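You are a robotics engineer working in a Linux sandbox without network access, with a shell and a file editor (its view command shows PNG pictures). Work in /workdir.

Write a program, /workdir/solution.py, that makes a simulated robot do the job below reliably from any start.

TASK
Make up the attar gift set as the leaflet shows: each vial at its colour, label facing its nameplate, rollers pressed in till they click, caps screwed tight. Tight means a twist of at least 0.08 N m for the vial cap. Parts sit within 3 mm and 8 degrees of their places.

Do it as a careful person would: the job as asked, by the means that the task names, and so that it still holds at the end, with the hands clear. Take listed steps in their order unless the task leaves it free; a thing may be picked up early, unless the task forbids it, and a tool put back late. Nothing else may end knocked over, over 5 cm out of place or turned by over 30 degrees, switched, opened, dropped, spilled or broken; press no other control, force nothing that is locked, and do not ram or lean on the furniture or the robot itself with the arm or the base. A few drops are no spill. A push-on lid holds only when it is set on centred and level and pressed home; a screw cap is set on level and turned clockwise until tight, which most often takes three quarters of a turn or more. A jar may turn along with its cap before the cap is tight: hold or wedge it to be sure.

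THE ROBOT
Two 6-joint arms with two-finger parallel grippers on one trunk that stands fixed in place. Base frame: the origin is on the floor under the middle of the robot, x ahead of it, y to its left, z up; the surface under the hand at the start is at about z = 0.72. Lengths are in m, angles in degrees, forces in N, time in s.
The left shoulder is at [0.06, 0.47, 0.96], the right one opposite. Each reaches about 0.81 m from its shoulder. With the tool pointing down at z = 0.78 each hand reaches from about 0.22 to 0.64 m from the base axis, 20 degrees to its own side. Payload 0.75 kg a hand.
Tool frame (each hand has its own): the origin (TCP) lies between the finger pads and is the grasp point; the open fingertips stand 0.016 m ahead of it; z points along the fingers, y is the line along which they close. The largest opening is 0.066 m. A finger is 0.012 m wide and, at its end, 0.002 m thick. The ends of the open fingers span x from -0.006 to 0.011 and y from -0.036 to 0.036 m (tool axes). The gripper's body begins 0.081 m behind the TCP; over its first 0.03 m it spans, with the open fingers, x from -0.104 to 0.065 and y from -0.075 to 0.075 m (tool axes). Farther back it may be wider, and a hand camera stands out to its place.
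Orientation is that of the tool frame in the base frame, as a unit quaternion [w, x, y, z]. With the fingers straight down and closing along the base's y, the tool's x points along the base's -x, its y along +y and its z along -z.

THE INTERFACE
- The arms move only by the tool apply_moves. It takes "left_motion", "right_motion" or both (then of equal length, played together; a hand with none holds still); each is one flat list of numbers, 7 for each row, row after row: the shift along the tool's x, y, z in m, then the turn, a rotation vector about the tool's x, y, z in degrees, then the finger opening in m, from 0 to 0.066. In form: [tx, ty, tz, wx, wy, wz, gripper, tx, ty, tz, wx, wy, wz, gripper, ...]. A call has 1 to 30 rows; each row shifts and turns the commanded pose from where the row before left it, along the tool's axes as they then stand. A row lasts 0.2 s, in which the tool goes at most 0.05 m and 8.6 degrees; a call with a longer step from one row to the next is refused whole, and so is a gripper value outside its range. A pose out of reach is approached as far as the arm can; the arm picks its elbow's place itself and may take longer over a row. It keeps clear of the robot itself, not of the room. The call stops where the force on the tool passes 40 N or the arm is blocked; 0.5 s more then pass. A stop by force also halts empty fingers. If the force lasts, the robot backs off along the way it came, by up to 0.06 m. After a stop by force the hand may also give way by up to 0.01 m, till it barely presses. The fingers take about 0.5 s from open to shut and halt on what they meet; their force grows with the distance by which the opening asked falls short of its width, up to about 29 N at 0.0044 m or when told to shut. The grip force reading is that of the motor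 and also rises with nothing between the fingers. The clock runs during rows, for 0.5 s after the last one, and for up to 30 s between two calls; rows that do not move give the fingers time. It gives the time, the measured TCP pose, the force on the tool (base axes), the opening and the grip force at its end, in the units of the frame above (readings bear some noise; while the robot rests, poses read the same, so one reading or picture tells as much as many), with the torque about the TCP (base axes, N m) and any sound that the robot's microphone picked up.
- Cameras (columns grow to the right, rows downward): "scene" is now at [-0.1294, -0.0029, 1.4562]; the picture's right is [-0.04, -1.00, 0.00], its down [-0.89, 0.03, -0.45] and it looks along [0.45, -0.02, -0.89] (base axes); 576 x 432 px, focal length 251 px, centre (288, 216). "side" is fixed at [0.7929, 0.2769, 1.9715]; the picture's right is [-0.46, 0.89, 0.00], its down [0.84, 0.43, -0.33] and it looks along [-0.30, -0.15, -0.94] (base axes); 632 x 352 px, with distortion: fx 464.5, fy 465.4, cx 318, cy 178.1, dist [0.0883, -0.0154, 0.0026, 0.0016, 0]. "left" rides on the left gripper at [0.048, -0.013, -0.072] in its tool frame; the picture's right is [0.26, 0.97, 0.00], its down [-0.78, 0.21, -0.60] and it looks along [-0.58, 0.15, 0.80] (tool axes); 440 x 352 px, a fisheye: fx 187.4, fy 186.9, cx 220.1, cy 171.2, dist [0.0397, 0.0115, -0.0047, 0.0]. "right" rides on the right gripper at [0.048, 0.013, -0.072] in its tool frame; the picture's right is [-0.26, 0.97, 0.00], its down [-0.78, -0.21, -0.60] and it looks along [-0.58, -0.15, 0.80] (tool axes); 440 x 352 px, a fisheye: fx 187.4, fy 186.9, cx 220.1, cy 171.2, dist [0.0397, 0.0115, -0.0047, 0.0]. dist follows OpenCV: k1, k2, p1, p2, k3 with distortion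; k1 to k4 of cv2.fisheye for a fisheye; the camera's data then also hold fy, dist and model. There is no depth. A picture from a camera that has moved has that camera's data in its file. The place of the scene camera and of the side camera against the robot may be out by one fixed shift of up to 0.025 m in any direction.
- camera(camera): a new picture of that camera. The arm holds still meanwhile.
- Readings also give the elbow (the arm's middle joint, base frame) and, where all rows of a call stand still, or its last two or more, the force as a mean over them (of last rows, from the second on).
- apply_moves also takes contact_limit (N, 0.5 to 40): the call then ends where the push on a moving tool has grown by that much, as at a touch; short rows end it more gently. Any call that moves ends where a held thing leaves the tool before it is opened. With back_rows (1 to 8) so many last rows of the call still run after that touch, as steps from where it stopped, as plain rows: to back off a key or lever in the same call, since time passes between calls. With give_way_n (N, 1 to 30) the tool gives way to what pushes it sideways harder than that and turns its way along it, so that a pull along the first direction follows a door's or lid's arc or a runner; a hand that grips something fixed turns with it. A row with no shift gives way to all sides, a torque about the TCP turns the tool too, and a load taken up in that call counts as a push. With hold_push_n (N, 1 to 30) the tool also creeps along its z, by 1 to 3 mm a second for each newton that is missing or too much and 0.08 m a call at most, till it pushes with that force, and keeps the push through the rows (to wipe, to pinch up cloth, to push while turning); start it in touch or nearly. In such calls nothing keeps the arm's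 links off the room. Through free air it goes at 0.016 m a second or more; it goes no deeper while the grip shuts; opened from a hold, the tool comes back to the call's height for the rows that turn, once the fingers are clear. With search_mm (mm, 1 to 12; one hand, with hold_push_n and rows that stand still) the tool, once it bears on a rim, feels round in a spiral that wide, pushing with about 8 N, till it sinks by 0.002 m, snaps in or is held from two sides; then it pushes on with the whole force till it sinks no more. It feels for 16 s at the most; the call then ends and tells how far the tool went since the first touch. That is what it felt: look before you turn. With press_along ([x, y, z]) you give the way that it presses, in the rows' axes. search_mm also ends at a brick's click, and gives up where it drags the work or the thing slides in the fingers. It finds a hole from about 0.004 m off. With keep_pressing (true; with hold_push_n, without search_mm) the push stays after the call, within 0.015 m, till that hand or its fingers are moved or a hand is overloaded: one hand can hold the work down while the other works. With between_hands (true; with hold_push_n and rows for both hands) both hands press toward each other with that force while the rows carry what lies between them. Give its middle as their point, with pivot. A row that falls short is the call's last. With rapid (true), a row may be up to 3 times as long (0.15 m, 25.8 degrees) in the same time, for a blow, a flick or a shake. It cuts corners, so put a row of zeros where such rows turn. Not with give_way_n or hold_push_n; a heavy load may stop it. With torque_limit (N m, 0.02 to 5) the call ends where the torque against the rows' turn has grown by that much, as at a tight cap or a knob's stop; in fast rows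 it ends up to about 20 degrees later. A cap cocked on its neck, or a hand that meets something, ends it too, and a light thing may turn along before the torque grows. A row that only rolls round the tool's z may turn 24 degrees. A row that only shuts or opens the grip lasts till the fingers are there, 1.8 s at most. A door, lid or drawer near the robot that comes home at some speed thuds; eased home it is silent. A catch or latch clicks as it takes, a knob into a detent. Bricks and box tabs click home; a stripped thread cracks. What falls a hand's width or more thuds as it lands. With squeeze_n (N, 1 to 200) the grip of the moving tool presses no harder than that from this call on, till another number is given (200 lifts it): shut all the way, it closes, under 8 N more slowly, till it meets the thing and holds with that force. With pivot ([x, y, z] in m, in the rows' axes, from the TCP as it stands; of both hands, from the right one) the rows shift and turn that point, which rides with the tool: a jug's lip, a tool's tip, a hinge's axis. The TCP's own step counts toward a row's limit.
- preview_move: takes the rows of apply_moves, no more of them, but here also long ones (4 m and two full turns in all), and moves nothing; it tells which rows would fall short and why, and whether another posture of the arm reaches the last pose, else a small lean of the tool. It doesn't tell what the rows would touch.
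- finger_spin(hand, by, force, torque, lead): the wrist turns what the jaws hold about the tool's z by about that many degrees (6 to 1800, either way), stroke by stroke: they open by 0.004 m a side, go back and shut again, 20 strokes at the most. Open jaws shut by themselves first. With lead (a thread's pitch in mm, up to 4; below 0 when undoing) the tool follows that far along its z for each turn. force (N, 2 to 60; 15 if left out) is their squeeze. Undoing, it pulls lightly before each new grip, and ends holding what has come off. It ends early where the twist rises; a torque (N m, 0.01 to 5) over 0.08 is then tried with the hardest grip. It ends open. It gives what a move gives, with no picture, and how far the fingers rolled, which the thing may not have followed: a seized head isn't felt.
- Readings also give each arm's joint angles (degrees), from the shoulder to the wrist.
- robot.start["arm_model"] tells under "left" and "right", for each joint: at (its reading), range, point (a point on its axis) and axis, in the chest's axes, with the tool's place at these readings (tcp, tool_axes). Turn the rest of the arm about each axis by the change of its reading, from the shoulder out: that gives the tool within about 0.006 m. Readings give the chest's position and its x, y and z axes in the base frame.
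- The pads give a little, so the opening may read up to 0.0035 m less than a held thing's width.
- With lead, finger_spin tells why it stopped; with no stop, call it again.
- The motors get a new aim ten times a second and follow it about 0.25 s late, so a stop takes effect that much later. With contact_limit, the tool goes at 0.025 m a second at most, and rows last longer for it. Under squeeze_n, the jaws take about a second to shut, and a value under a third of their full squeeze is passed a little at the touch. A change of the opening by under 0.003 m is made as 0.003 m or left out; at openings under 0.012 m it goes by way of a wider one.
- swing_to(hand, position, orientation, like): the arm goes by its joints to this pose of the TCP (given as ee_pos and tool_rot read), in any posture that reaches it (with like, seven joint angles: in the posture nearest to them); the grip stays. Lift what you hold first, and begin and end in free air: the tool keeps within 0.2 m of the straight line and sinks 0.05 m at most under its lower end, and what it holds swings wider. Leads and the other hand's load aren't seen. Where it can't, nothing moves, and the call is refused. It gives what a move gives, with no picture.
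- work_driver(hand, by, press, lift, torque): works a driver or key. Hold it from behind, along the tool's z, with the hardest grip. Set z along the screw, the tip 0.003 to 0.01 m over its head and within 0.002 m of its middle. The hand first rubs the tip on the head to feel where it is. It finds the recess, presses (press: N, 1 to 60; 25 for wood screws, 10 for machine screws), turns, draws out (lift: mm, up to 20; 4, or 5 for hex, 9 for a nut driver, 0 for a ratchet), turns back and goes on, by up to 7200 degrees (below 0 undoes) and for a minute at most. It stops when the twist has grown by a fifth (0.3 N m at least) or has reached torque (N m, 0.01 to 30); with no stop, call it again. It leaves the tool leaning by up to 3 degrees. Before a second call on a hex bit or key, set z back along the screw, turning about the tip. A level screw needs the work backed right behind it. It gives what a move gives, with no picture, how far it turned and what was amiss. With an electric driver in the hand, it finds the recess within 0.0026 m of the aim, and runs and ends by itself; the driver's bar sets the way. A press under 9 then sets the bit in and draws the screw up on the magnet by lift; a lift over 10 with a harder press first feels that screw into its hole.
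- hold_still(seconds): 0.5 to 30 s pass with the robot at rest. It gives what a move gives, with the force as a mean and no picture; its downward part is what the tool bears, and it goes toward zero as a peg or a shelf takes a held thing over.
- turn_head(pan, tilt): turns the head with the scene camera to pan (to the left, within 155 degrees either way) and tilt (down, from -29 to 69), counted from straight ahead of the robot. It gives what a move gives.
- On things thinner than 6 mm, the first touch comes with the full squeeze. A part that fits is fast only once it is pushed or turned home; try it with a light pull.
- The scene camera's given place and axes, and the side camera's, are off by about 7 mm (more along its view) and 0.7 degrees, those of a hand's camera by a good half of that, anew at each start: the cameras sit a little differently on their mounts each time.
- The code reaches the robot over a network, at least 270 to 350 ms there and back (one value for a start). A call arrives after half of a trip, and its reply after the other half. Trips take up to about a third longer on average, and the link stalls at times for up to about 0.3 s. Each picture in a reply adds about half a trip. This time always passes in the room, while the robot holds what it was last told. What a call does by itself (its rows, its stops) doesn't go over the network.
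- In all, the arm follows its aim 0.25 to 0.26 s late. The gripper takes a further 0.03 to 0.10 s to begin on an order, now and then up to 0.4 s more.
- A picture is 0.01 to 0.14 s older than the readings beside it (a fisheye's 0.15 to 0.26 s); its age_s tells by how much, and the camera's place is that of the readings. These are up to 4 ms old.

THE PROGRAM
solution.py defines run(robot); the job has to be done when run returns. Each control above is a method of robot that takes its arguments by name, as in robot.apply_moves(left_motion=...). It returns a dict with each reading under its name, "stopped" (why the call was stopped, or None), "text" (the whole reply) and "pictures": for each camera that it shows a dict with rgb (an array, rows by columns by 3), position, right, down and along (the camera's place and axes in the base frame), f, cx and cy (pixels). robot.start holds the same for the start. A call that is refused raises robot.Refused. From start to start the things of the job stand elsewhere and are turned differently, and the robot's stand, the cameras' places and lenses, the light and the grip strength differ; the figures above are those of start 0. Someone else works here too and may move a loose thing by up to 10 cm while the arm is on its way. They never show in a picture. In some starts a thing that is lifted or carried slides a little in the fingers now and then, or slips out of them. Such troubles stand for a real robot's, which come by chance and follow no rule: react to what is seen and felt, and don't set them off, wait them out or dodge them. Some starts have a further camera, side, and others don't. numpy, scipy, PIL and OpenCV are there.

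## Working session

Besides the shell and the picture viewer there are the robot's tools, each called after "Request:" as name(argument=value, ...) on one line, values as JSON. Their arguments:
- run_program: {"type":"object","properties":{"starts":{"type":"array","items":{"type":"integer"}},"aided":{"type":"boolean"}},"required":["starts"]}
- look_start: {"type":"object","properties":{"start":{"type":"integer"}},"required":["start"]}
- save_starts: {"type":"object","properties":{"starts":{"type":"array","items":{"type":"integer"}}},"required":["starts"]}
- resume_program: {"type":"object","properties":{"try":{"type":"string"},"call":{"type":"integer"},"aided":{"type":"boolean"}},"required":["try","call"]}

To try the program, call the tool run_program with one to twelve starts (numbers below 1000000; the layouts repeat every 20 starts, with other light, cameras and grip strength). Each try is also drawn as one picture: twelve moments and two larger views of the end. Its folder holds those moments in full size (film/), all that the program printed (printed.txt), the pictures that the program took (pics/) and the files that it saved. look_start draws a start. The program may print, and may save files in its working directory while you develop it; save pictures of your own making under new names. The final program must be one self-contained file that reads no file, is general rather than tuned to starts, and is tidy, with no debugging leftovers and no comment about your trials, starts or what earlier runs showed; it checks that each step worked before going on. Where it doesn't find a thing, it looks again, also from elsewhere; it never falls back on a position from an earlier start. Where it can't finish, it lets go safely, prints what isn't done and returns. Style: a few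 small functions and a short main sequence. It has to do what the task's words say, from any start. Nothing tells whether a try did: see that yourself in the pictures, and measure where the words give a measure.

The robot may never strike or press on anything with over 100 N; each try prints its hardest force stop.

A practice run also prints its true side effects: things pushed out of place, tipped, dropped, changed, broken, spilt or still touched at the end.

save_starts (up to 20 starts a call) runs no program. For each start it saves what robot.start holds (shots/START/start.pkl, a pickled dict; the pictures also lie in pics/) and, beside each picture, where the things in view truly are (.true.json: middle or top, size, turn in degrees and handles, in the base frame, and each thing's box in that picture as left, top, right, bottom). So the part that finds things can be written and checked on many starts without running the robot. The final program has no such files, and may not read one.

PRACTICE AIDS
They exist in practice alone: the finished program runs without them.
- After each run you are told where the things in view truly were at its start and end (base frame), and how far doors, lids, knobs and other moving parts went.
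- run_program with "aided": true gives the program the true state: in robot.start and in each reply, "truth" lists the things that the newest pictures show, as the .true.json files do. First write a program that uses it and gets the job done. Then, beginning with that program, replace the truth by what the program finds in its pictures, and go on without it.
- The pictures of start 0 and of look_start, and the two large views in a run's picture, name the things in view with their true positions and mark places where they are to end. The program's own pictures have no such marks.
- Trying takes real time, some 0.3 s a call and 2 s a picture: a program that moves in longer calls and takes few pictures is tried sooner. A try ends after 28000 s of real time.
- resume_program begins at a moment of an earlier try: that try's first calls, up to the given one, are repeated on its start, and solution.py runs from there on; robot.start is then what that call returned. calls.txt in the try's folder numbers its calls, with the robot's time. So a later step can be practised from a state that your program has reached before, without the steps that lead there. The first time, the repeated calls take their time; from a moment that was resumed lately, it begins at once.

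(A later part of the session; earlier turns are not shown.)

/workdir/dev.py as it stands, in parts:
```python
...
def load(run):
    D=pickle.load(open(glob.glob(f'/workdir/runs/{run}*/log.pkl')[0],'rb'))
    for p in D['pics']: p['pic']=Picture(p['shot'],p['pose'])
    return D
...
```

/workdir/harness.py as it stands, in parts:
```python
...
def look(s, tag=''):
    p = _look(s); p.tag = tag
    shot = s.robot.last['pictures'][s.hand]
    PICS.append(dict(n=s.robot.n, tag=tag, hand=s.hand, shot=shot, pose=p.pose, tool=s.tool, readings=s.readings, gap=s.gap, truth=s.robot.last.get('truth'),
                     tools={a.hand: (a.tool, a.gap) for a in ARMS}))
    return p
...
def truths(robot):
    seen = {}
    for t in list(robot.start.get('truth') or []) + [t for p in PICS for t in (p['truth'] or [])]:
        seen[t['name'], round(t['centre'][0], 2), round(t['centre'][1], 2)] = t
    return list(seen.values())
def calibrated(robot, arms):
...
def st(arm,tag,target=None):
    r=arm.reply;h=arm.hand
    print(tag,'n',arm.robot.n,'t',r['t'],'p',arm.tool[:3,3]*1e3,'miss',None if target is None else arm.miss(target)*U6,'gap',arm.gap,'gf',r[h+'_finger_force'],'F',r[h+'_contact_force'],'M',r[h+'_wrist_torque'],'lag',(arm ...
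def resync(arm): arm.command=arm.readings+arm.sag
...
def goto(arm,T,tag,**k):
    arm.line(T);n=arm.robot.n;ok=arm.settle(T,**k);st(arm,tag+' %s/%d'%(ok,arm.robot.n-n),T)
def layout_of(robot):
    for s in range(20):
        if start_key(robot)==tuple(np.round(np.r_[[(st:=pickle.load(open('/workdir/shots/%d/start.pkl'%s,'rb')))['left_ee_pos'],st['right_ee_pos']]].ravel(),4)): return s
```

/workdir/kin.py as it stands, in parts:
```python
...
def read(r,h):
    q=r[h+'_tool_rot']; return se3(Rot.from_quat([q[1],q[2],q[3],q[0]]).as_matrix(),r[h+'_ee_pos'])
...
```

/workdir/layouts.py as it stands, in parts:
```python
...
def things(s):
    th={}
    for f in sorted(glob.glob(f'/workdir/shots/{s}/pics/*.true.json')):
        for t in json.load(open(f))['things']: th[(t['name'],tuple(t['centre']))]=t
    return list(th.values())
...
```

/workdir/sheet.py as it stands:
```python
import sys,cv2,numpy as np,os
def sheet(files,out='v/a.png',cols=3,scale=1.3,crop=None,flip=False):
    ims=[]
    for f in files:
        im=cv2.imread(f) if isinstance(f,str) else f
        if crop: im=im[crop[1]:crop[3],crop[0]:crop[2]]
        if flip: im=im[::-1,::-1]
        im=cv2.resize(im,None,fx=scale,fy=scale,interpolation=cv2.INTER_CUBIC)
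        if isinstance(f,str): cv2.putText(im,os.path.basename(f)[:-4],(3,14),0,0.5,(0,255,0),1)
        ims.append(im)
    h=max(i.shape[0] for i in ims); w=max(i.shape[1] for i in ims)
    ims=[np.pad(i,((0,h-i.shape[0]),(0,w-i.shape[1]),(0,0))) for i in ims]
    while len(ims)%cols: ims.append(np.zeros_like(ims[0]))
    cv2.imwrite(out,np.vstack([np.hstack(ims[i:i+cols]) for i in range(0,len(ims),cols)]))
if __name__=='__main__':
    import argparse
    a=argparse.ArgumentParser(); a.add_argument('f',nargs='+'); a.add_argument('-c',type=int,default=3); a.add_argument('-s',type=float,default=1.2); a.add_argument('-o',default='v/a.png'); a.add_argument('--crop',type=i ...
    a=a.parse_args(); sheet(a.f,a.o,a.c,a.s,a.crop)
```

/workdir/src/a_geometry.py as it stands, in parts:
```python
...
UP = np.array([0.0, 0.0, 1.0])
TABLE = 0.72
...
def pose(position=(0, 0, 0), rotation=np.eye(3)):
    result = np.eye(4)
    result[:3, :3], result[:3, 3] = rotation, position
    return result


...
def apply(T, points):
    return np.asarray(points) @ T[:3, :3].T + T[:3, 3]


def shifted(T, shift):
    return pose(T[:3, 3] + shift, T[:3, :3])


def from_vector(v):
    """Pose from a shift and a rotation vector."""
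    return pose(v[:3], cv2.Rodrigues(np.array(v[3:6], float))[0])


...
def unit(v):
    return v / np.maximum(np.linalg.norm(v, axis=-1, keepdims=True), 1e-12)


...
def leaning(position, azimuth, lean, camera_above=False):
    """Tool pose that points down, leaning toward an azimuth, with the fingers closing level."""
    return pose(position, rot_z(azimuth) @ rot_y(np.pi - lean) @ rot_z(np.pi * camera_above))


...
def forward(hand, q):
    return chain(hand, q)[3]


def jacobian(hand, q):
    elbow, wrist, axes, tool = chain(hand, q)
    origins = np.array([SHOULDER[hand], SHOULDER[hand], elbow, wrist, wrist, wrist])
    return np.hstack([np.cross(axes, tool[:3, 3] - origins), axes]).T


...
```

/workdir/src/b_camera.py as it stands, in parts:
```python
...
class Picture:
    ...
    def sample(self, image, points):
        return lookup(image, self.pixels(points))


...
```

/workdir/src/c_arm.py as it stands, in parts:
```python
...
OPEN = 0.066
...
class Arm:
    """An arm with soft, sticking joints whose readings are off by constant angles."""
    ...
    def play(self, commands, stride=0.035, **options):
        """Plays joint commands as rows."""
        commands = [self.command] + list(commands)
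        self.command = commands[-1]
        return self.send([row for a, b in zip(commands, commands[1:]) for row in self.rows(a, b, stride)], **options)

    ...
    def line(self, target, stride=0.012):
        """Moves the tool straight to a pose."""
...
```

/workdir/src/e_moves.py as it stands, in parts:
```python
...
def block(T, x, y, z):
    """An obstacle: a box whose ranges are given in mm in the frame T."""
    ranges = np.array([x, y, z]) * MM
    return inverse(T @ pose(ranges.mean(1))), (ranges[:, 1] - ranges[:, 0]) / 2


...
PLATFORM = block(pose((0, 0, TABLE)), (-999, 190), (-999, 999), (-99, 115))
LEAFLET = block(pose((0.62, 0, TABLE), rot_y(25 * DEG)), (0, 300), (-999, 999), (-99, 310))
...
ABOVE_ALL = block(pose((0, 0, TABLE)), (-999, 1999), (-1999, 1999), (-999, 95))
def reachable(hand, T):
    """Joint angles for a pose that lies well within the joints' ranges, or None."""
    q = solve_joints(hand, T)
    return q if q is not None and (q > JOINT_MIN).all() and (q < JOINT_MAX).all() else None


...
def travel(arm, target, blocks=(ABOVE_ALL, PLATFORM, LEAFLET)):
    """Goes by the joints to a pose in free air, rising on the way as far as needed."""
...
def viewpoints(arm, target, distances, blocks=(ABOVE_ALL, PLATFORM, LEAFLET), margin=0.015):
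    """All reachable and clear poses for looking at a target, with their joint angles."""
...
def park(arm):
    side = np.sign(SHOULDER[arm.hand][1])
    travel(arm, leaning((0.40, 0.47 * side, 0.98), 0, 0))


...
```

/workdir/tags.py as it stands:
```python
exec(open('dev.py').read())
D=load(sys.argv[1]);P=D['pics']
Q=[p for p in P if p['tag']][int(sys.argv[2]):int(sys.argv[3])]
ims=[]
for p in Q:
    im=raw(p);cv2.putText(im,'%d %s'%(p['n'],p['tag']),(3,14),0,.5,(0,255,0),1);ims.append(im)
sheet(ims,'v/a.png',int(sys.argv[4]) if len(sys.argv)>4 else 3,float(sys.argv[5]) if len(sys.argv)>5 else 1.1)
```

```bash
cd /workdir && cut -c1-330 runs/008_start4/out.txt; echo; cat runs/008_start7/out.txt | grep mean
```

```text
[1.52 0.94 1.34 2.16 1.21 6.17 1.03 2.41 2.11 0.91 1.08 1.51 0.96 1.77 2.28 2.24 3.81 1.91]
stand [419.96  75.29 744.     0.     0.   107.25] calls 44
[-0.18  0.25 -0.41  2.19  1.13 -0.72] [-1.87 -2.76 -0.34 -0.16  0.12  0.07]
[ 0.84  0.11 -0.04 -0.89 -2.58  1.71] [-0.83 -2.97 -0.65  0.16  0.08  0.21]
above stand False/12 n 58 t 135.7 p [411.84 102.59 772.85] miss [-0.19 -0.57  0.15 -0.38 -0.24  0.15] gap 0.044 gf 0.2 F [0.3, 0.1, -1.0] M [0.06, 0.13, 0.04] lag [-0.02 -0.91  0.02  0.05 -0.14  0.01] sag [ 0.   -0.9   0.02 -0.03  0.08 -0.09]
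in pockets True/4 n 64 t 142.4 p [411.67 102.55 747.9 ] miss [-0.01 -0.52  0.1  -0.59 -0.47 -0.06] gap 0.044 gf 0.0 F [-5.3, 5.7, 1.0] M [-0.07, -0.1, -0.02] lag [-0.01 -0.03  0.31 -0.24 -0.48 -0.08] sag [ 0.   -1.02  0.17 -0.05 -0.24 -0.09]
gripped n 66 t 144.1 p [411.75 102.24 747.48] miss None gap 0.0301 gf 33.4 F [-2.4, 2.2, 2.8] M [0.34, 0.1, -0.04] lag [-0.02 -0.12  0.41 -0.15 -0.49 -0.09] sag [ 0.   -1.02  0.17 -0.05 -0.24 -0.09]
lifted True/0 n 67 t 146.3 p [411.52 102.46 778.31] miss [ 0.14 -0.43 -0.31  0.01  0.23 -0.14] gap 0.0301 gf 32.9 F [7.5, -7.7, -6.8] M [0.15, 0.02, -0.03] lag [ 0.04 -1.81  0.28 -0.24  0.24  0.2 ] sag [ 0.   -0.9   0.03 -0.07 -0.13 -0.03]
   truth lifted ('attar gift stand', [0.418, 0.071, 0.763], 106.0, 1, [0.75, 0.777])
moved n 69 t 151.0 p [327.09  26.3  776.46] miss None gap 0.0301 gf 33.0 F [-5.3, 8.4, -0.8] M [-0.05, -0.07, 0.02] lag [-0.11 -0.02 -0.6  -0.29  0.01  0.25] sag [ 0.06 -0.94 -0.16 -0.13 -0.17  0.07]
   truth moved ('attar gift stand', [0.311, -0.003, 0.762], 61.0, 0, [0.749, 0.774])
down False/3 n 74 t 156.6 p [327.82  24.95 748.17] miss [ 0.22 -0.17 -0.17 -0.47 -0.5  -0.01] gap 0.0301 gf 33.7 F [-1.8, 2.0, -2.3] M [-0.07, -0.15, 0.0] lag [ 0.05 -1.14  0.16 -0.61  0.02  0.11] sag [ 0.03 -1.14  0.14 -0.44 -0.14  0.12]
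   truth left ('attar gift stand', [0.312, -0.004, 0.732], 61.0, 0, [0.72, 0.744])
stand now [313.84  -0.4  744.     0.     0.    62.43] 0.9550321199143469
   truth above vial ('khus attar vial', [0.426, -0.205, 0.75], -69.0, 0, [0.72, 0.78])
at vial True/4 n 89 t 183.2 p [ 435.71 -199.54  767.04] miss [ 0.1  -0.18 -1.04 -0.02  0.12  0.14] gap 0.0499 gf 0.0 F [-0.3, -1.6, 0.4] M [0.05, -0.06, -0.02] lag [-0.27  0.35  0.49 -0.69  0.01  0.22] sag [-0.08 -0.47  0.54 -0.67 -0.17  0.46]
gripped n 91 t 185.0 p [ 435.82 -199.72  766.78] miss None gap 0.0229 gf 33.4 F [-2.4, -1.3, 2.3] M [0.21, -0.07, -0.03] lag [-0.28  0.31  0.51 -0.59  0.    0.22] sag [-0.08 -0.47  0.54 -0.67 -0.17  0.46]
   truth gripped ('khus attar vial', [0.426, -0.206, 0.75], -69.0, 0, [0.72, 0.78])
   truth lifted ('khus attar vial', [0.424, -0.208, 0.82], -69.0, 0, [0.79, 0.85])
over pocket True/6 n 102 t 201.3 p [337.87  49.77 794.03] miss [ 0.1   0.4   0.75 -0.22  0.42 -0.26] gap 0.0229 gf 33.0 F [-1.7, -2.4, -0.8] M [0.15, -0.13, -0.01] lag [-0.26 -0.61  0.57  0.21 -0.33  0.21] sag [-0.24 -0.72  0.83  0.31 -0.24 -0.08]
   truth over pocket ('khus attar vial', [0.339, 0.044, 0.776], 62.0, 1, [0.746, 0.806])
down-0.004 n 104 t 203.3 p [337.09  49.02 787.03] miss [ 0.88  1.15 -0.25  0.02 -0.14  0.11] gap 0.0229 gf 32.6 F [-7.4, -12.0, 1.0] M [0.12, -0.1, 0.01] lag [-0.37  0.52 -0.45  0.35  0.3   0.03] sag [-0.24 -0.43  0.43  0.26 -0.11 -0.11]
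down-0.012 n 105 t 204.6 p [337.97  50.11 776.17] miss [ 0.    0.07  2.61  0.2  -0.23  0.22] gap 0.0229 gf 32.9 F [-6.4, -12.3, 1.3] M [-0.15, 0.09, -0.05] lag [-0.2  -0.15  0.71  0.   -0.69 -0.27] sag [-0.24 -0.79  0.74  0.2  -0.25 -0.11]
down-0.02 n 106 t 205.8 p [338.38  51.53 775.93] miss [-0.4  -1.35 -5.14 -0.19 -0.03 -0.  ] gap 0.0229 gf 32.8 F [-0.9, -2.1, 6.3] M [-0.11, 0.18, -0.01] lag [-0.08  0.01  1.86 -0.07 -1.2  -0.25] sag [-0.22 -0.69  1.08  0.14 -0.52 -0.1 ]
   truth inserted ('khus attar vial', [0.34, 0.046, 0.758], 62.0, 0, [0.728, 0.788])
released n 108 t 207.6 p [338.9   50.35 772.6 ] miss None gap 0.0398 gf 0.0 F [-1.1, -2.1, 3.5] M [-0.13, 0.16, -0.01] lag [-0.07 -0.3   1.85  0.22 -1.12  0.04] sag [-0.22 -0.69  1.08  0.14 -0.52 -0.1 ]
up n 109 t 210.1 p [338.99  48.55 816.19] miss None gap 0.0398 gf 0.1 F [0.9, 0.9, -3.2] M [0.18, -0.06, 0.0] lag [-0.17 -1.61 -0.29  0.26  0.45 -0.12] sag [-0.22 -0.82  0.34  0.14  0.07 -0.1 ]
   truth left vial ('khus attar vial', [0.34, 0.046, 0.758], 62.0, 0, [0.728, 0.788])
   truth left vial ('attar gift stand', [0.312, -0.003, 0.732], 61.0, 0, [0.72, 0.744])
   truth above vial ('rose attar vial', [0.495, -0.154, 0.75], -127.0, 0, [0.72, 0.78])
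at vial True/3 n 119 t 225.0 p [ 503.36 -149.21  765.99] miss [ 0.1   0.06  0.01 -0.05  0.22 -0.09] gap 0.0499 gf 0.0 F [-7.5, -5.0, 0.4] M [0.12, -0.12, -0.01] lag [ 0.05  0.13  0.1  -0.8  -0.01  0.47] sag [ 0.05 -0.57 -0.01 -0.65 -0.14  0.58]
gripped n 121 t 227.2 p [ 503.18 -149.12  765.98] miss None gap 0.0229 gf 33.3 F [-2.2, -1.4, 1.7] M [-0.13, 0.04, 0.01] lag [ 0.03  0.13  0.09 -0.79 -0.02  0.67] sag [ 0.05 -0.57 -0.01 -0.65 -0.14  0.58]
   truth gripped ('rose attar vial', [0.496, -0.152, 0.75], -126.0, 1, [0.72, 0.78])
   truth lifted ('rose attar vial', [0.496, -0.152, 0.818], -126.0, 1, [0.788, 0.849])
over pocket True/2 n 128 t 241.2 p [286.85 -47.58 794.11] miss [ 0.21 -0.32 -0.13 -0.51  0.33  0.03] gap 0.0229 gf 32.9 F [-2.6, -3.0, -0.2] M [-0.16, 0.08, 0.01] lag [ 0.05 -0.1  -0.08  0.21 -0.25  0.26] sag [ 0.04 -0.03 -0.17  0.13  0.02  0.07]
   truth over pocket ('rose attar vial', [0.286, -0.052, 0.776], 62.0, 1, [0.746, 0.806])
down-0.004 n 130 t 243.2 p [288.66 -44.13 792.19] miss [-1.6  -3.77 -6.22 -0.89  0.38 -0.12] gap 0.0229 gf 32.9 F [-5.3, -8.7, 9.7] M [0.16, -0.04, 0.0] lag [-0.1   1.25 -0.28  0.17 -0.17  0.08] sag [ 0.03  0.3  -0.03  0.08  0.04  0.15]
   truth inserted ('rose attar vial', [0.288, -0.049, 0.774], 62.0, 1, [0.744, 0.804])
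released n 132 t 245.8 p [288.81 -44.1  792.14] miss None gap 0.0398 gf 0.6 F [-0.7, -2.2, -0.9] M [0.2, -0.04, -0.02] lag [-0.15  1.19 -0.18  0.34 -0.28 -0.12] sag [ 0.03  0.3  -0.03  0.08  0.04  0.15]
up n 133 t 248.3 p [288.47 -45.56 837.14] miss None gap 0.0398 gf 0.1 F [0.4, -0.6, -4.5] M [0.18, -0.13, 0.04] lag [ 0.06 -1.12 -0.56  0.11  0.41  0.15] sag [ 0.03 -0.12 -0.14  0.08  0.15  0.15]
   truth left vial ('rose attar vial', [0.286, -0.05, 0.758], 61.0, 0, [0.728, 0.788])
   truth left vial ('attar gift stand', [0.314, -0.001, 0.732], 61.0, 0, [0.72, 0.744])
   truth above vial ('jasmine attar vial', [0.521, -0.228, 0.75], -134.0, 0, [0.72, 0.78])
at vial True/6 n 146 t 267.4 p [ 530.57 -223.08  766.37] miss [ 0.34  0.32 -0.37 -0.14  0.05  0.06] gap 0.0499 gf 0.1 F [1.2, 0.6, 1.7] M [-0.05, 0.2, -0.03] lag [-0.05  0.43  0.26 -0.94 -0.24  0.7 ] sag [-0.05 -0.6   0.49 -0.79 -0.31  0.7 ]
gripped n 148 t 269.6 p [ 530.98 -222.91  766.11] miss None gap 0.0229 gf 32.9 F [2.4, 1.6, 4.4] M [-0.05, 0.17, 0.03] lag [-0.04  0.48  0.11 -0.94  0.1   0.7 ] sag [-0.05 -0.6   0.49 -0.79 -0.31  0.7 ]
   truth gripped ('jasmine attar vial', [0.523, -0.226, 0.75], -134.0, 0, [0.72, 0.78])
   truth lifted ('jasmine attar vial', [0.522, -0.226, 0.82], -134.0, 1, [0.789, 0.85])
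over pocket True/4 n 157 t 285.7 p [314.35   0.67 794.22] miss [ 0.04  0.33 -0.11 -0.3  -0.07  0.1 ] gap 0.0229 gf 33.2 F [-1.4, -3.7, -1.6] M [0.16, -0.07, -0.01] lag [-0.28 -0.55 -0.51  0.18  0.07  0.25] sag [-0.28 -0.55 -0.58  0.18  0.42  0.25]
   truth over pocket ('jasmine attar vial', [0.314, -0.004, 0.777], 61.0, 1, [0.747, 0.808])
  [159 apply_moves] 304.7 None ['the right tool went since the first touch: [-0.0007, 0.001, 0.0]']
t: 304.7
left_ee_pos: [0.3992, 0.4602, 0.9809]
left_tool_rot: [0.018, 0.001, 0.999, -0.028]
left_contact_force: [5.6, -0.5, -0.9]
left_mean force: [6.16, -0.11, 0.09]
left_wrist_torque: [0.05, -0.15, -0.01]
left_opening: 0.0442
left_finger_force: 0.0
left_joint angles: [-0.3, -3.1, 0.0, 109.1, 3.4, 72.0, -1.4]
left_elbow: [0.1031, 0.4701, 1.263]
right_ee_pos: [0.3163, -0.0038, 0.792]
right_tool_rot: [0.0, 0.968, -0.25, -0.007]
right_contact_force: [0.0, -3.2, 8.5]
right_mean force: [-0.07, -0.57, 7.52]
right_wrist_torque: [-0.24, 0.15, 0.01]
right_opening: 0.0229
right_finger_force: 32.7
right_joint angles: [60.9, 47.3, 0.0, 67.8, 0.8, 65.0, -90.6]
right_elbow: [0.1871, -0.242, 1.1191]
right joints allow a turn about the tool's z of: [260.0, -80.0]
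the right tool went since the first touch: [-0.0007, 0.001, 0.0]
chest position: [-0.0002, -0.0, 0.96]
chest axes: [[1.0, 0.0, 0.0], [0.0, 1.0, 0.0], [0.0, 0.0, 1.0]]
head pan, tilt: [-11.0, 61.6]
searched n 159 t 304.7 p [316.19   6.43 791.28] miss [-1.79 -5.43 -1.17 -2.02  1.12  1.77] gap 0.0229 gf 32.7 F [0.0, -3.2, 8.5] M [-0.24, 0.15, 0.01] lag [-0.28 -0.55 -0.58  0.18  0.42  0.25] sag [-0.28 -0.55 -0.58  0.18  0.42  0.25]
   truth inserted ('jasmine attar vial', [0.317, 0.002, 0.775], 60.0, 3, [0.744, 0.805])
released n 161 t 306.4 p [307.48   9.39 786.42] miss None gap 0.0398 gf 0.1 F [-1.3, -2.0, 1.5] M [-0.17, 0.02, 0.01] lag [-1.08 -1.08 -0.55 -0.31  0.42  0.56] sag [-0.28 -0.55 -0.58  0.18  0.42  0.25]
up n 162 t 308.8 p [297.92   9.11 825.98] miss None gap 0.0398 gf 0.0 F [-0.8, 0.8, -4.6] M [0.14, -0.11, 0.03] lag [-1.06 -2.61 -1.41 -0.15  0.67  1.19] sag [-0.8  -1.22 -0.98  0.04  0.42  0.88]
   truth left vial ('jasmine attar vial', [0.322, 0.023, 0.758], 65.0, 66, [0.735, 0.781])
   truth left vial ('attar gift stand', [0.316, 0.01, 0.732], 65.0, 0, [0.72, 0.744])

rows same mean [-0.17 -1.59  0.81  0.2  -0.02  0.15] sd [0.08 0.13 0.23 0.09 0.14 0.11]
rows mean [-0.1  -1.53  0.82  0.16 -0.04  0.23] sd [0.08 0.09 0.17 0.1  0.16 0.14]
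fine mean [ 0.13 -1.58  0.78  0.1  -0.1   0.19] sd [0.06 0.09 0.14 0.07 0.16 0.07]
still mean [-0.14 -1.73  1.09 -0.01 -0.32  0.17] sd [0.05 0.08 0.13 0.08 0.17 0.08]
shake mean [-0.07 -1.01  0.49 -0.15 -0.35  0.11] sd [0.07 0.24 0.28 0.08 0.19 0.14]
swing mean [-0.04 -2.22  0.18  0.13  0.16  0.13] sd [0.05 0.09 0.16 0.13 0.13 0.13]
```

```bash
cd /workdir && ls runs && python tags.py 008_start4 0 12 4 0.9 && python - <<'E'
from layouts import things
import numpy as np
for s in range(20):
    out=[]
    for t in things(s):
        if t['name'] in('roller plug','vial cap') or 'attar vial' in t['name']:
            c=np.array(t['centre'][:2]);dl=np.linalg.norm(c-[.06,.47]);dr=np.linalg.norm(c-[.06,-.47])
            out.append('%s%s%.2f'%(t['name'][0] if 'attar' not in t['name'] else 'V','L' if dl<dr else 'R',min(dl,dr)))
    print(s,' '.join(sorted(out)))
E
```

```text
002_start5
003_start0
004_start0
004_start7
004_start9
005_start7
006_start9
007_start14
007_start4
008_start14
008_start4
008_start7
0 VR0.42 VR0.56 VR0.61 rL0.32 rL0.44 rL0.45 vL0.39 vL0.41 vL0.45
1 VR0.47 VR0.51 VR0.59 rL0.43 vL0.34 vL0.36 vL0.48
2 VR0.46 VR0.58 VR0.64 rL0.49 rL0.58 rR0.54 vL0.44 vL0.45 vL0.50
3 VR0.47 VR0.53 VR0.57 rL0.35 rL0.41 rL0.46 vL0.38 vL0.44 vL0.48
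4 VR0.45 VR0.52 VR0.54 rL0.38 rL0.57 rL0.62 vL0.35 vL0.40 vL0.61
5 VR0.48 VR0.51 VR0.60 rL0.29 rL0.51 rL0.62 vL0.42 vL0.46 vL0.54
6 VR0.43 VR0.49 VR0.60 rL0.42 rL0.47 rL0.67 vL0.41 vL0.43 vL0.48
7 VR0.40 VR0.44 VR0.45 rL0.59 rL0.60 rR0.52 vL0.34 vL0.42 vL0.49
8 VR0.44 VR0.47 VR0.58 rL0.35 rL0.45 rR0.52 vL0.34 vL0.39 vL0.43
9 VR0.40 VR0.46 VR0.54 rL0.43 rL0.47 rR0.48 vL0.37 vL0.39 vL0.51
10 VR0.46 VR0.50 VR0.55 rL0.30 rL0.48 rL0.52 vL0.38 vL0.40 vL0.51
11 VR0.32 VR0.46 VR0.49 rL0.30 rL0.38 rL0.41 vL0.34 vL0.43 vL0.45
12 VR0.45 VR0.52 VR0.54 rL0.32 rL0.44 rR0.50 vL0.33 vL0.40 vL0.45
13 VR0.36 VR0.47 VR0.55 rL0.35 rL0.40 rL0.51 vL0.33 vL0.46 vL0.49
14 VR0.36 VR0.42 VR0.45 rL0.39 rL0.53 rL0.69 vL0.36 vL0.43 vL0.50
15 VR0.43 VR0.45 VR0.59 rL0.57 rL0.63 rR0.67 vL0.34 vL0.43 vL0.43
16 VR0.46 VR0.50 VR0.62 rL0.55 rL0.62 rR0.51 vL0.41 vL0.48 vL0.49
17 VR0.43 VR0.53 VR0.62 rL0.32 rL0.44 rL0.47 vL0.37 vL0.45 vL0.53
18 VR0.38 VR0.54 VR0.55 rL0.38 rL0.43 rL0.46 vL0.36 vL0.41 vL0.63
19 VR0.39 VR0.40 VR0.66 rL0.37 rL0.53 rL0.56 vL0.40 vL0.43 vL0.49
```

View /workdir/v/a.png

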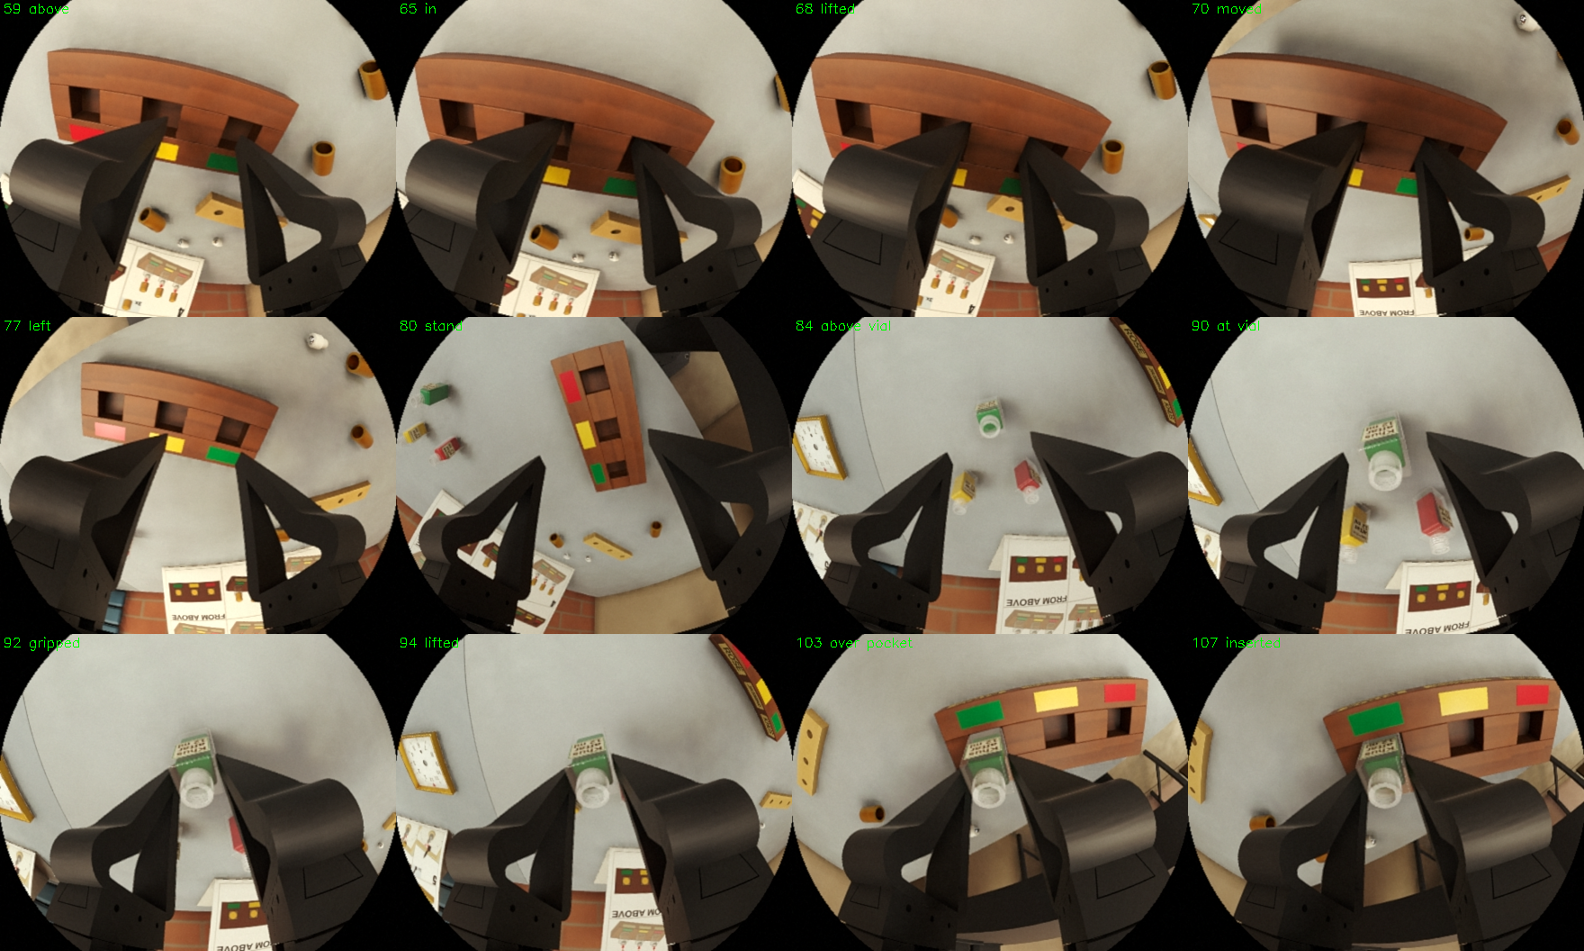

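```bash
cd /workdir && cat >> dev.py <<'E'
def recal(D):
    for p in D['pics']:
        o,m,e=D['cal'][p['hand']];p['pic'].pose=forward(p['hand'],p['readings']+o)@m@from_vector(e)
    return D
E
cat > t8.py <<'E'
exec(open('dev.py').read())
ims=[]
for run in ('008_start4','008_start14'):
    D=recal(load(run));P=[p['pic'] for p in D['pics'] if not p['tag']]
    c=0.0015
    x,y=np.meshgrid(np.arange(.70,.18,-c),np.arange(.5,-.45,-c),indexing='ij');G=np.dstack([x,y,x*0+TABLE+.009])
    S=[]
    for p in P:
        v=p.sample(p.light,G);ok=(p.sample(p.free,G)>.99)&(np.linalg.norm(G-p.eye,axis=2)<.42)&(unit(G-p.eye)[...,2]<-.5)
        v[~ok]=np.nan;S.append(v)
    M=np.nan_to_num(np.nanmedian(S,0));ims.append((np.clip(M*.5,0,1)**(1/2.2)*255).astype(np.uint8)[:,:,::-1].copy())
sheet(ims,'v/a.png',1,2.2)
E
python t8.py 2>/dev/null
```

```text
(no output)
```

View /workdir/v/a.png

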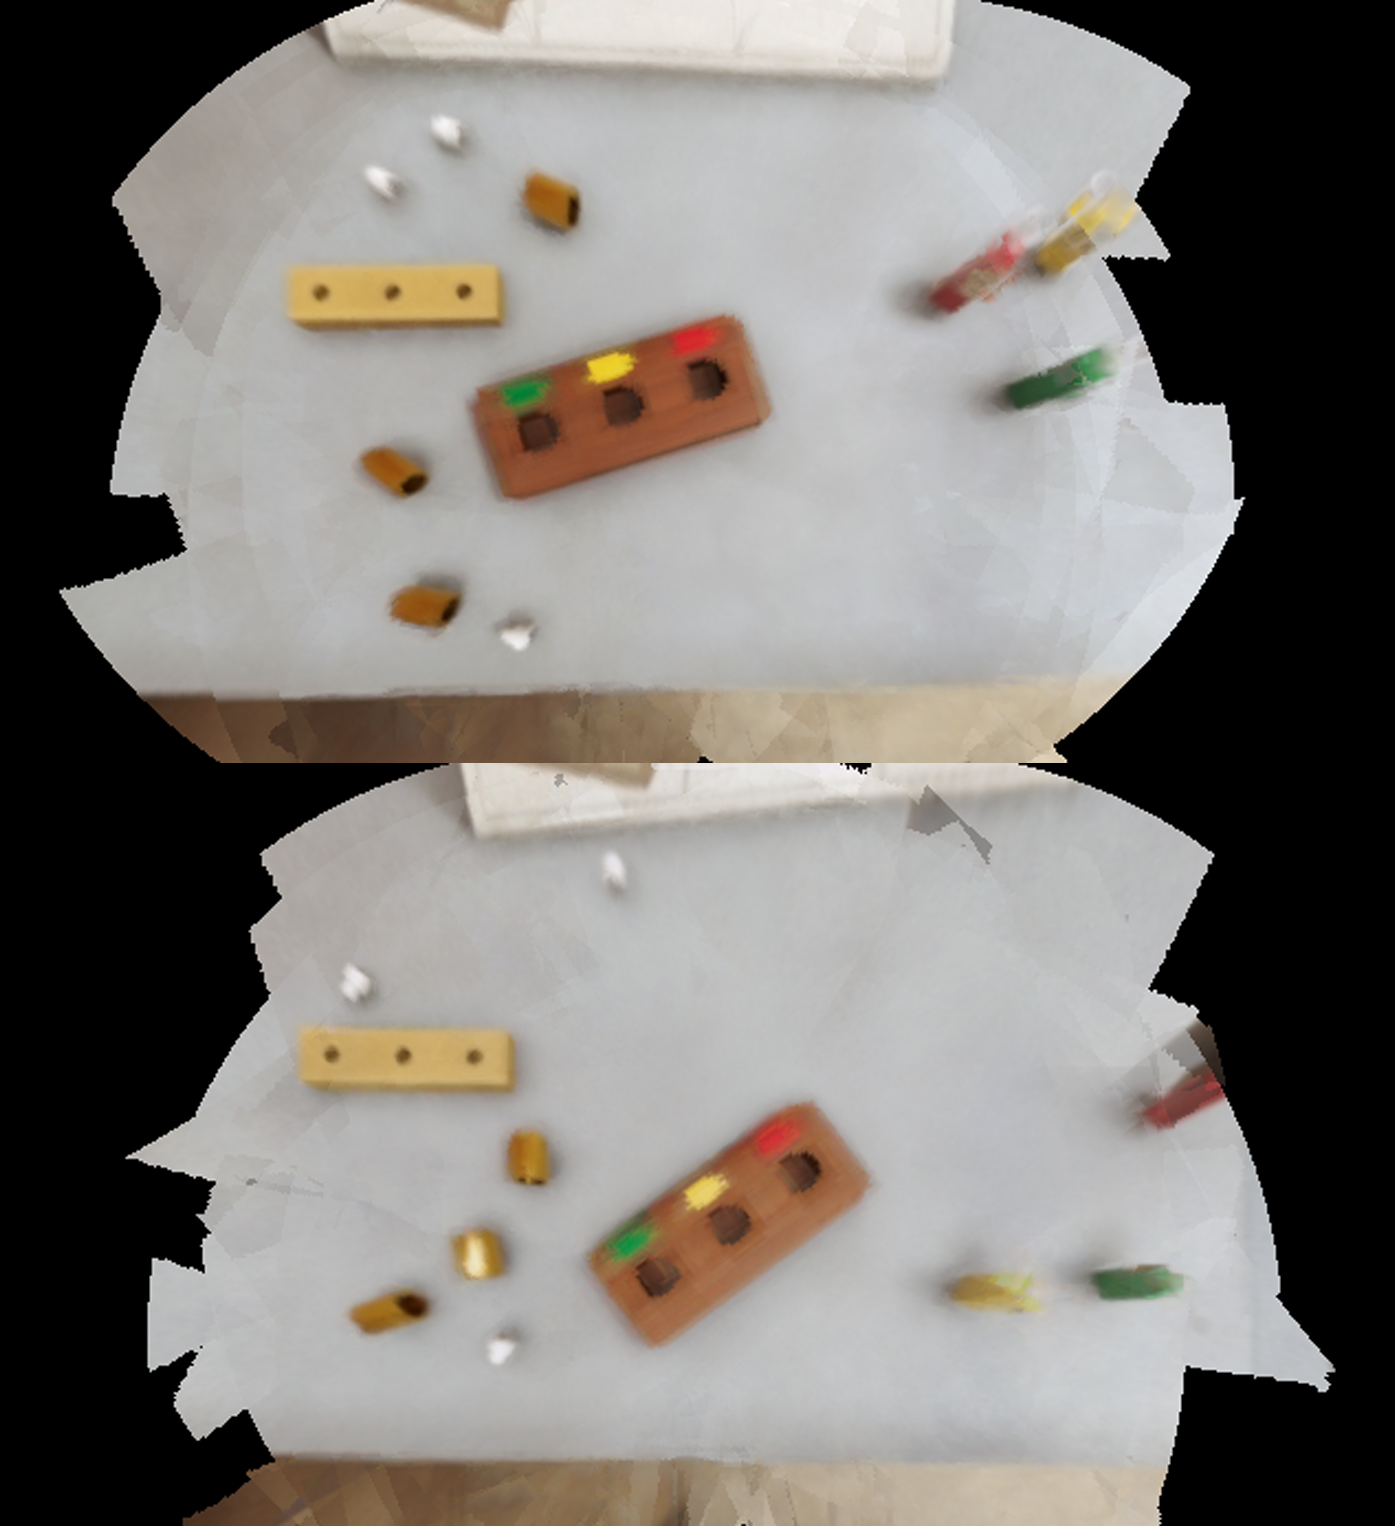

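```bash
cd /workdir && cat build.sh && cat > exp.py <<'E'
def best_view(arm, target, distances, blocks, taken=(), steep=1.0):
    def cost(option):
        T, q = option
        ray = unit(target - apply(T, arm.mount[:3, 3]))
        alike = max([ray @ other for other in taken], default=0)
        return 0.15 * np.linalg.norm((q - arm.joints) * [1, 1, 1, 1, 1, 0.4]) + steep * ray[2] + 6 * max(alike - 0.75, 0)
    T = min(viewpoints(arm, target, distances, blocks), key=cost)[0]
    travel(arm, T, blocks)
    return unit(target - apply(T, arm.mount[:3, 3]))
def press_test(arm, T):
    arm.opening=0.0
    travel(arm, shifted(T,.08*UP));goto(arm,shifted(T,.002*UP),'press start',tries=3)
    q0=arm.command.copy();J=jacobian(arm.hand,arm.joints);K=np.array([43,120,150,10,37,10.])
    for F in ((0,0,-4),(0,0,-8),(0,0,-14),(0,0,-20),(0,0,-27),(5,0,-25),(0,5,-25),(-5,0,-25),(0,-5,-25),(0,0,-20),(0,0,-10),(0,0,0)):
        ok=arm.play([q0+J[:3].T@np.array(F)/K]*3,.01);st(arm,'press %s'%(F,),T)
        if not ok: resync(arm);break
    arm.line(shifted(T,.1*UP));arm.opening=OPEN
def main(robot):
    arms=[Arm(robot,h) for h in('left','right')]; L,R=arms
    stand,TT,fix=calibrated(robot,arms)
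    hi=(ABOVE_ALL, PLATFORM, LEAFLET)
    for arm,pts in((R,((.30,-.28),(.52,-.28),(.52,-.10),(.30,-.10))),(L,((.30,.36),(.52,.36),(.52,.22),(.52,.06),(.30,.06),(.30,.22)))):
        for x,y in pts:
            best_view(arm,np.array([x,y,TABLE]),(.25,),hi,steep=3);arm.look('survey')
        park(arm)
    TT=truths(robot);parts=[]
    for t in TT:
        if t['name'] in('roller plug','vial cap') or 'attar vial' in t['name']: parts.append((t,apply(fix,t['centre'])))
    blocks=[block(pose((0,0,TABLE)),(-999,1999),(-1999,1999),(-999,25)),PLATFORM,LEAFLET]+[block(pose(c),(-18,18),(-18,18),(-30,32)) for t,c in parts if 'attar' in t['name']]
    for arm in arms:
        for k,(t,c) in enumerate(parts):
            if (c[1]>0)!=(arm is L): continue
            taken=[]
            for v in range(3):
                try: taken.append(best_view(arm,c,(.14,.17),blocks,taken))
                except ValueError: print('no view',t);break
                arm.look('close %d %s'%(k,t['name']))
        park(arm)
    pickle.dump((parts,fix,stand),open('parts.pkl','wb'))
    if layout_of(robot)%3==0:
        for arm,y in((L,.12),(R,-.12)):
            best=max(((min([np.linalg.norm(c[:2]-[x,yy]) for t,c in parts]+[np.linalg.norm(stand[:2,3]-[x,yy])-.08]),x,yy) for x in np.arange(.27,.42,.02) for yy in np.arange(y-.1,y+.05,.02)))
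            T=leaning((best[1],best[2],TABLE+.017),0,0)
            if best[0]>.05 and reachable(arm.hand,T) is not None: press_test(arm,T)
            park(arm)
E
./build.sh harness.py exp.py && python -c "import solution"
```

```text
#!/bin/bash
cd /workdir
mkdir -p cal; for f in runs/*/cal_*.pkl; do [ -e "$f" ] && cp -n "$f" "cal/${f##*/cal_}"; done
python - "$@" <<'PY'
import glob,sys
parts=[open(f).read().strip('\n') for f in sorted(glob.glob('src/[a-y]_*.py'))]
parts+=[open(f).read().strip('\n') for f in sys.argv[1:]]
open('solution.py','w').write('\n\n\n'.join(parts)+'\n')
PY
python -c "import solution"
```

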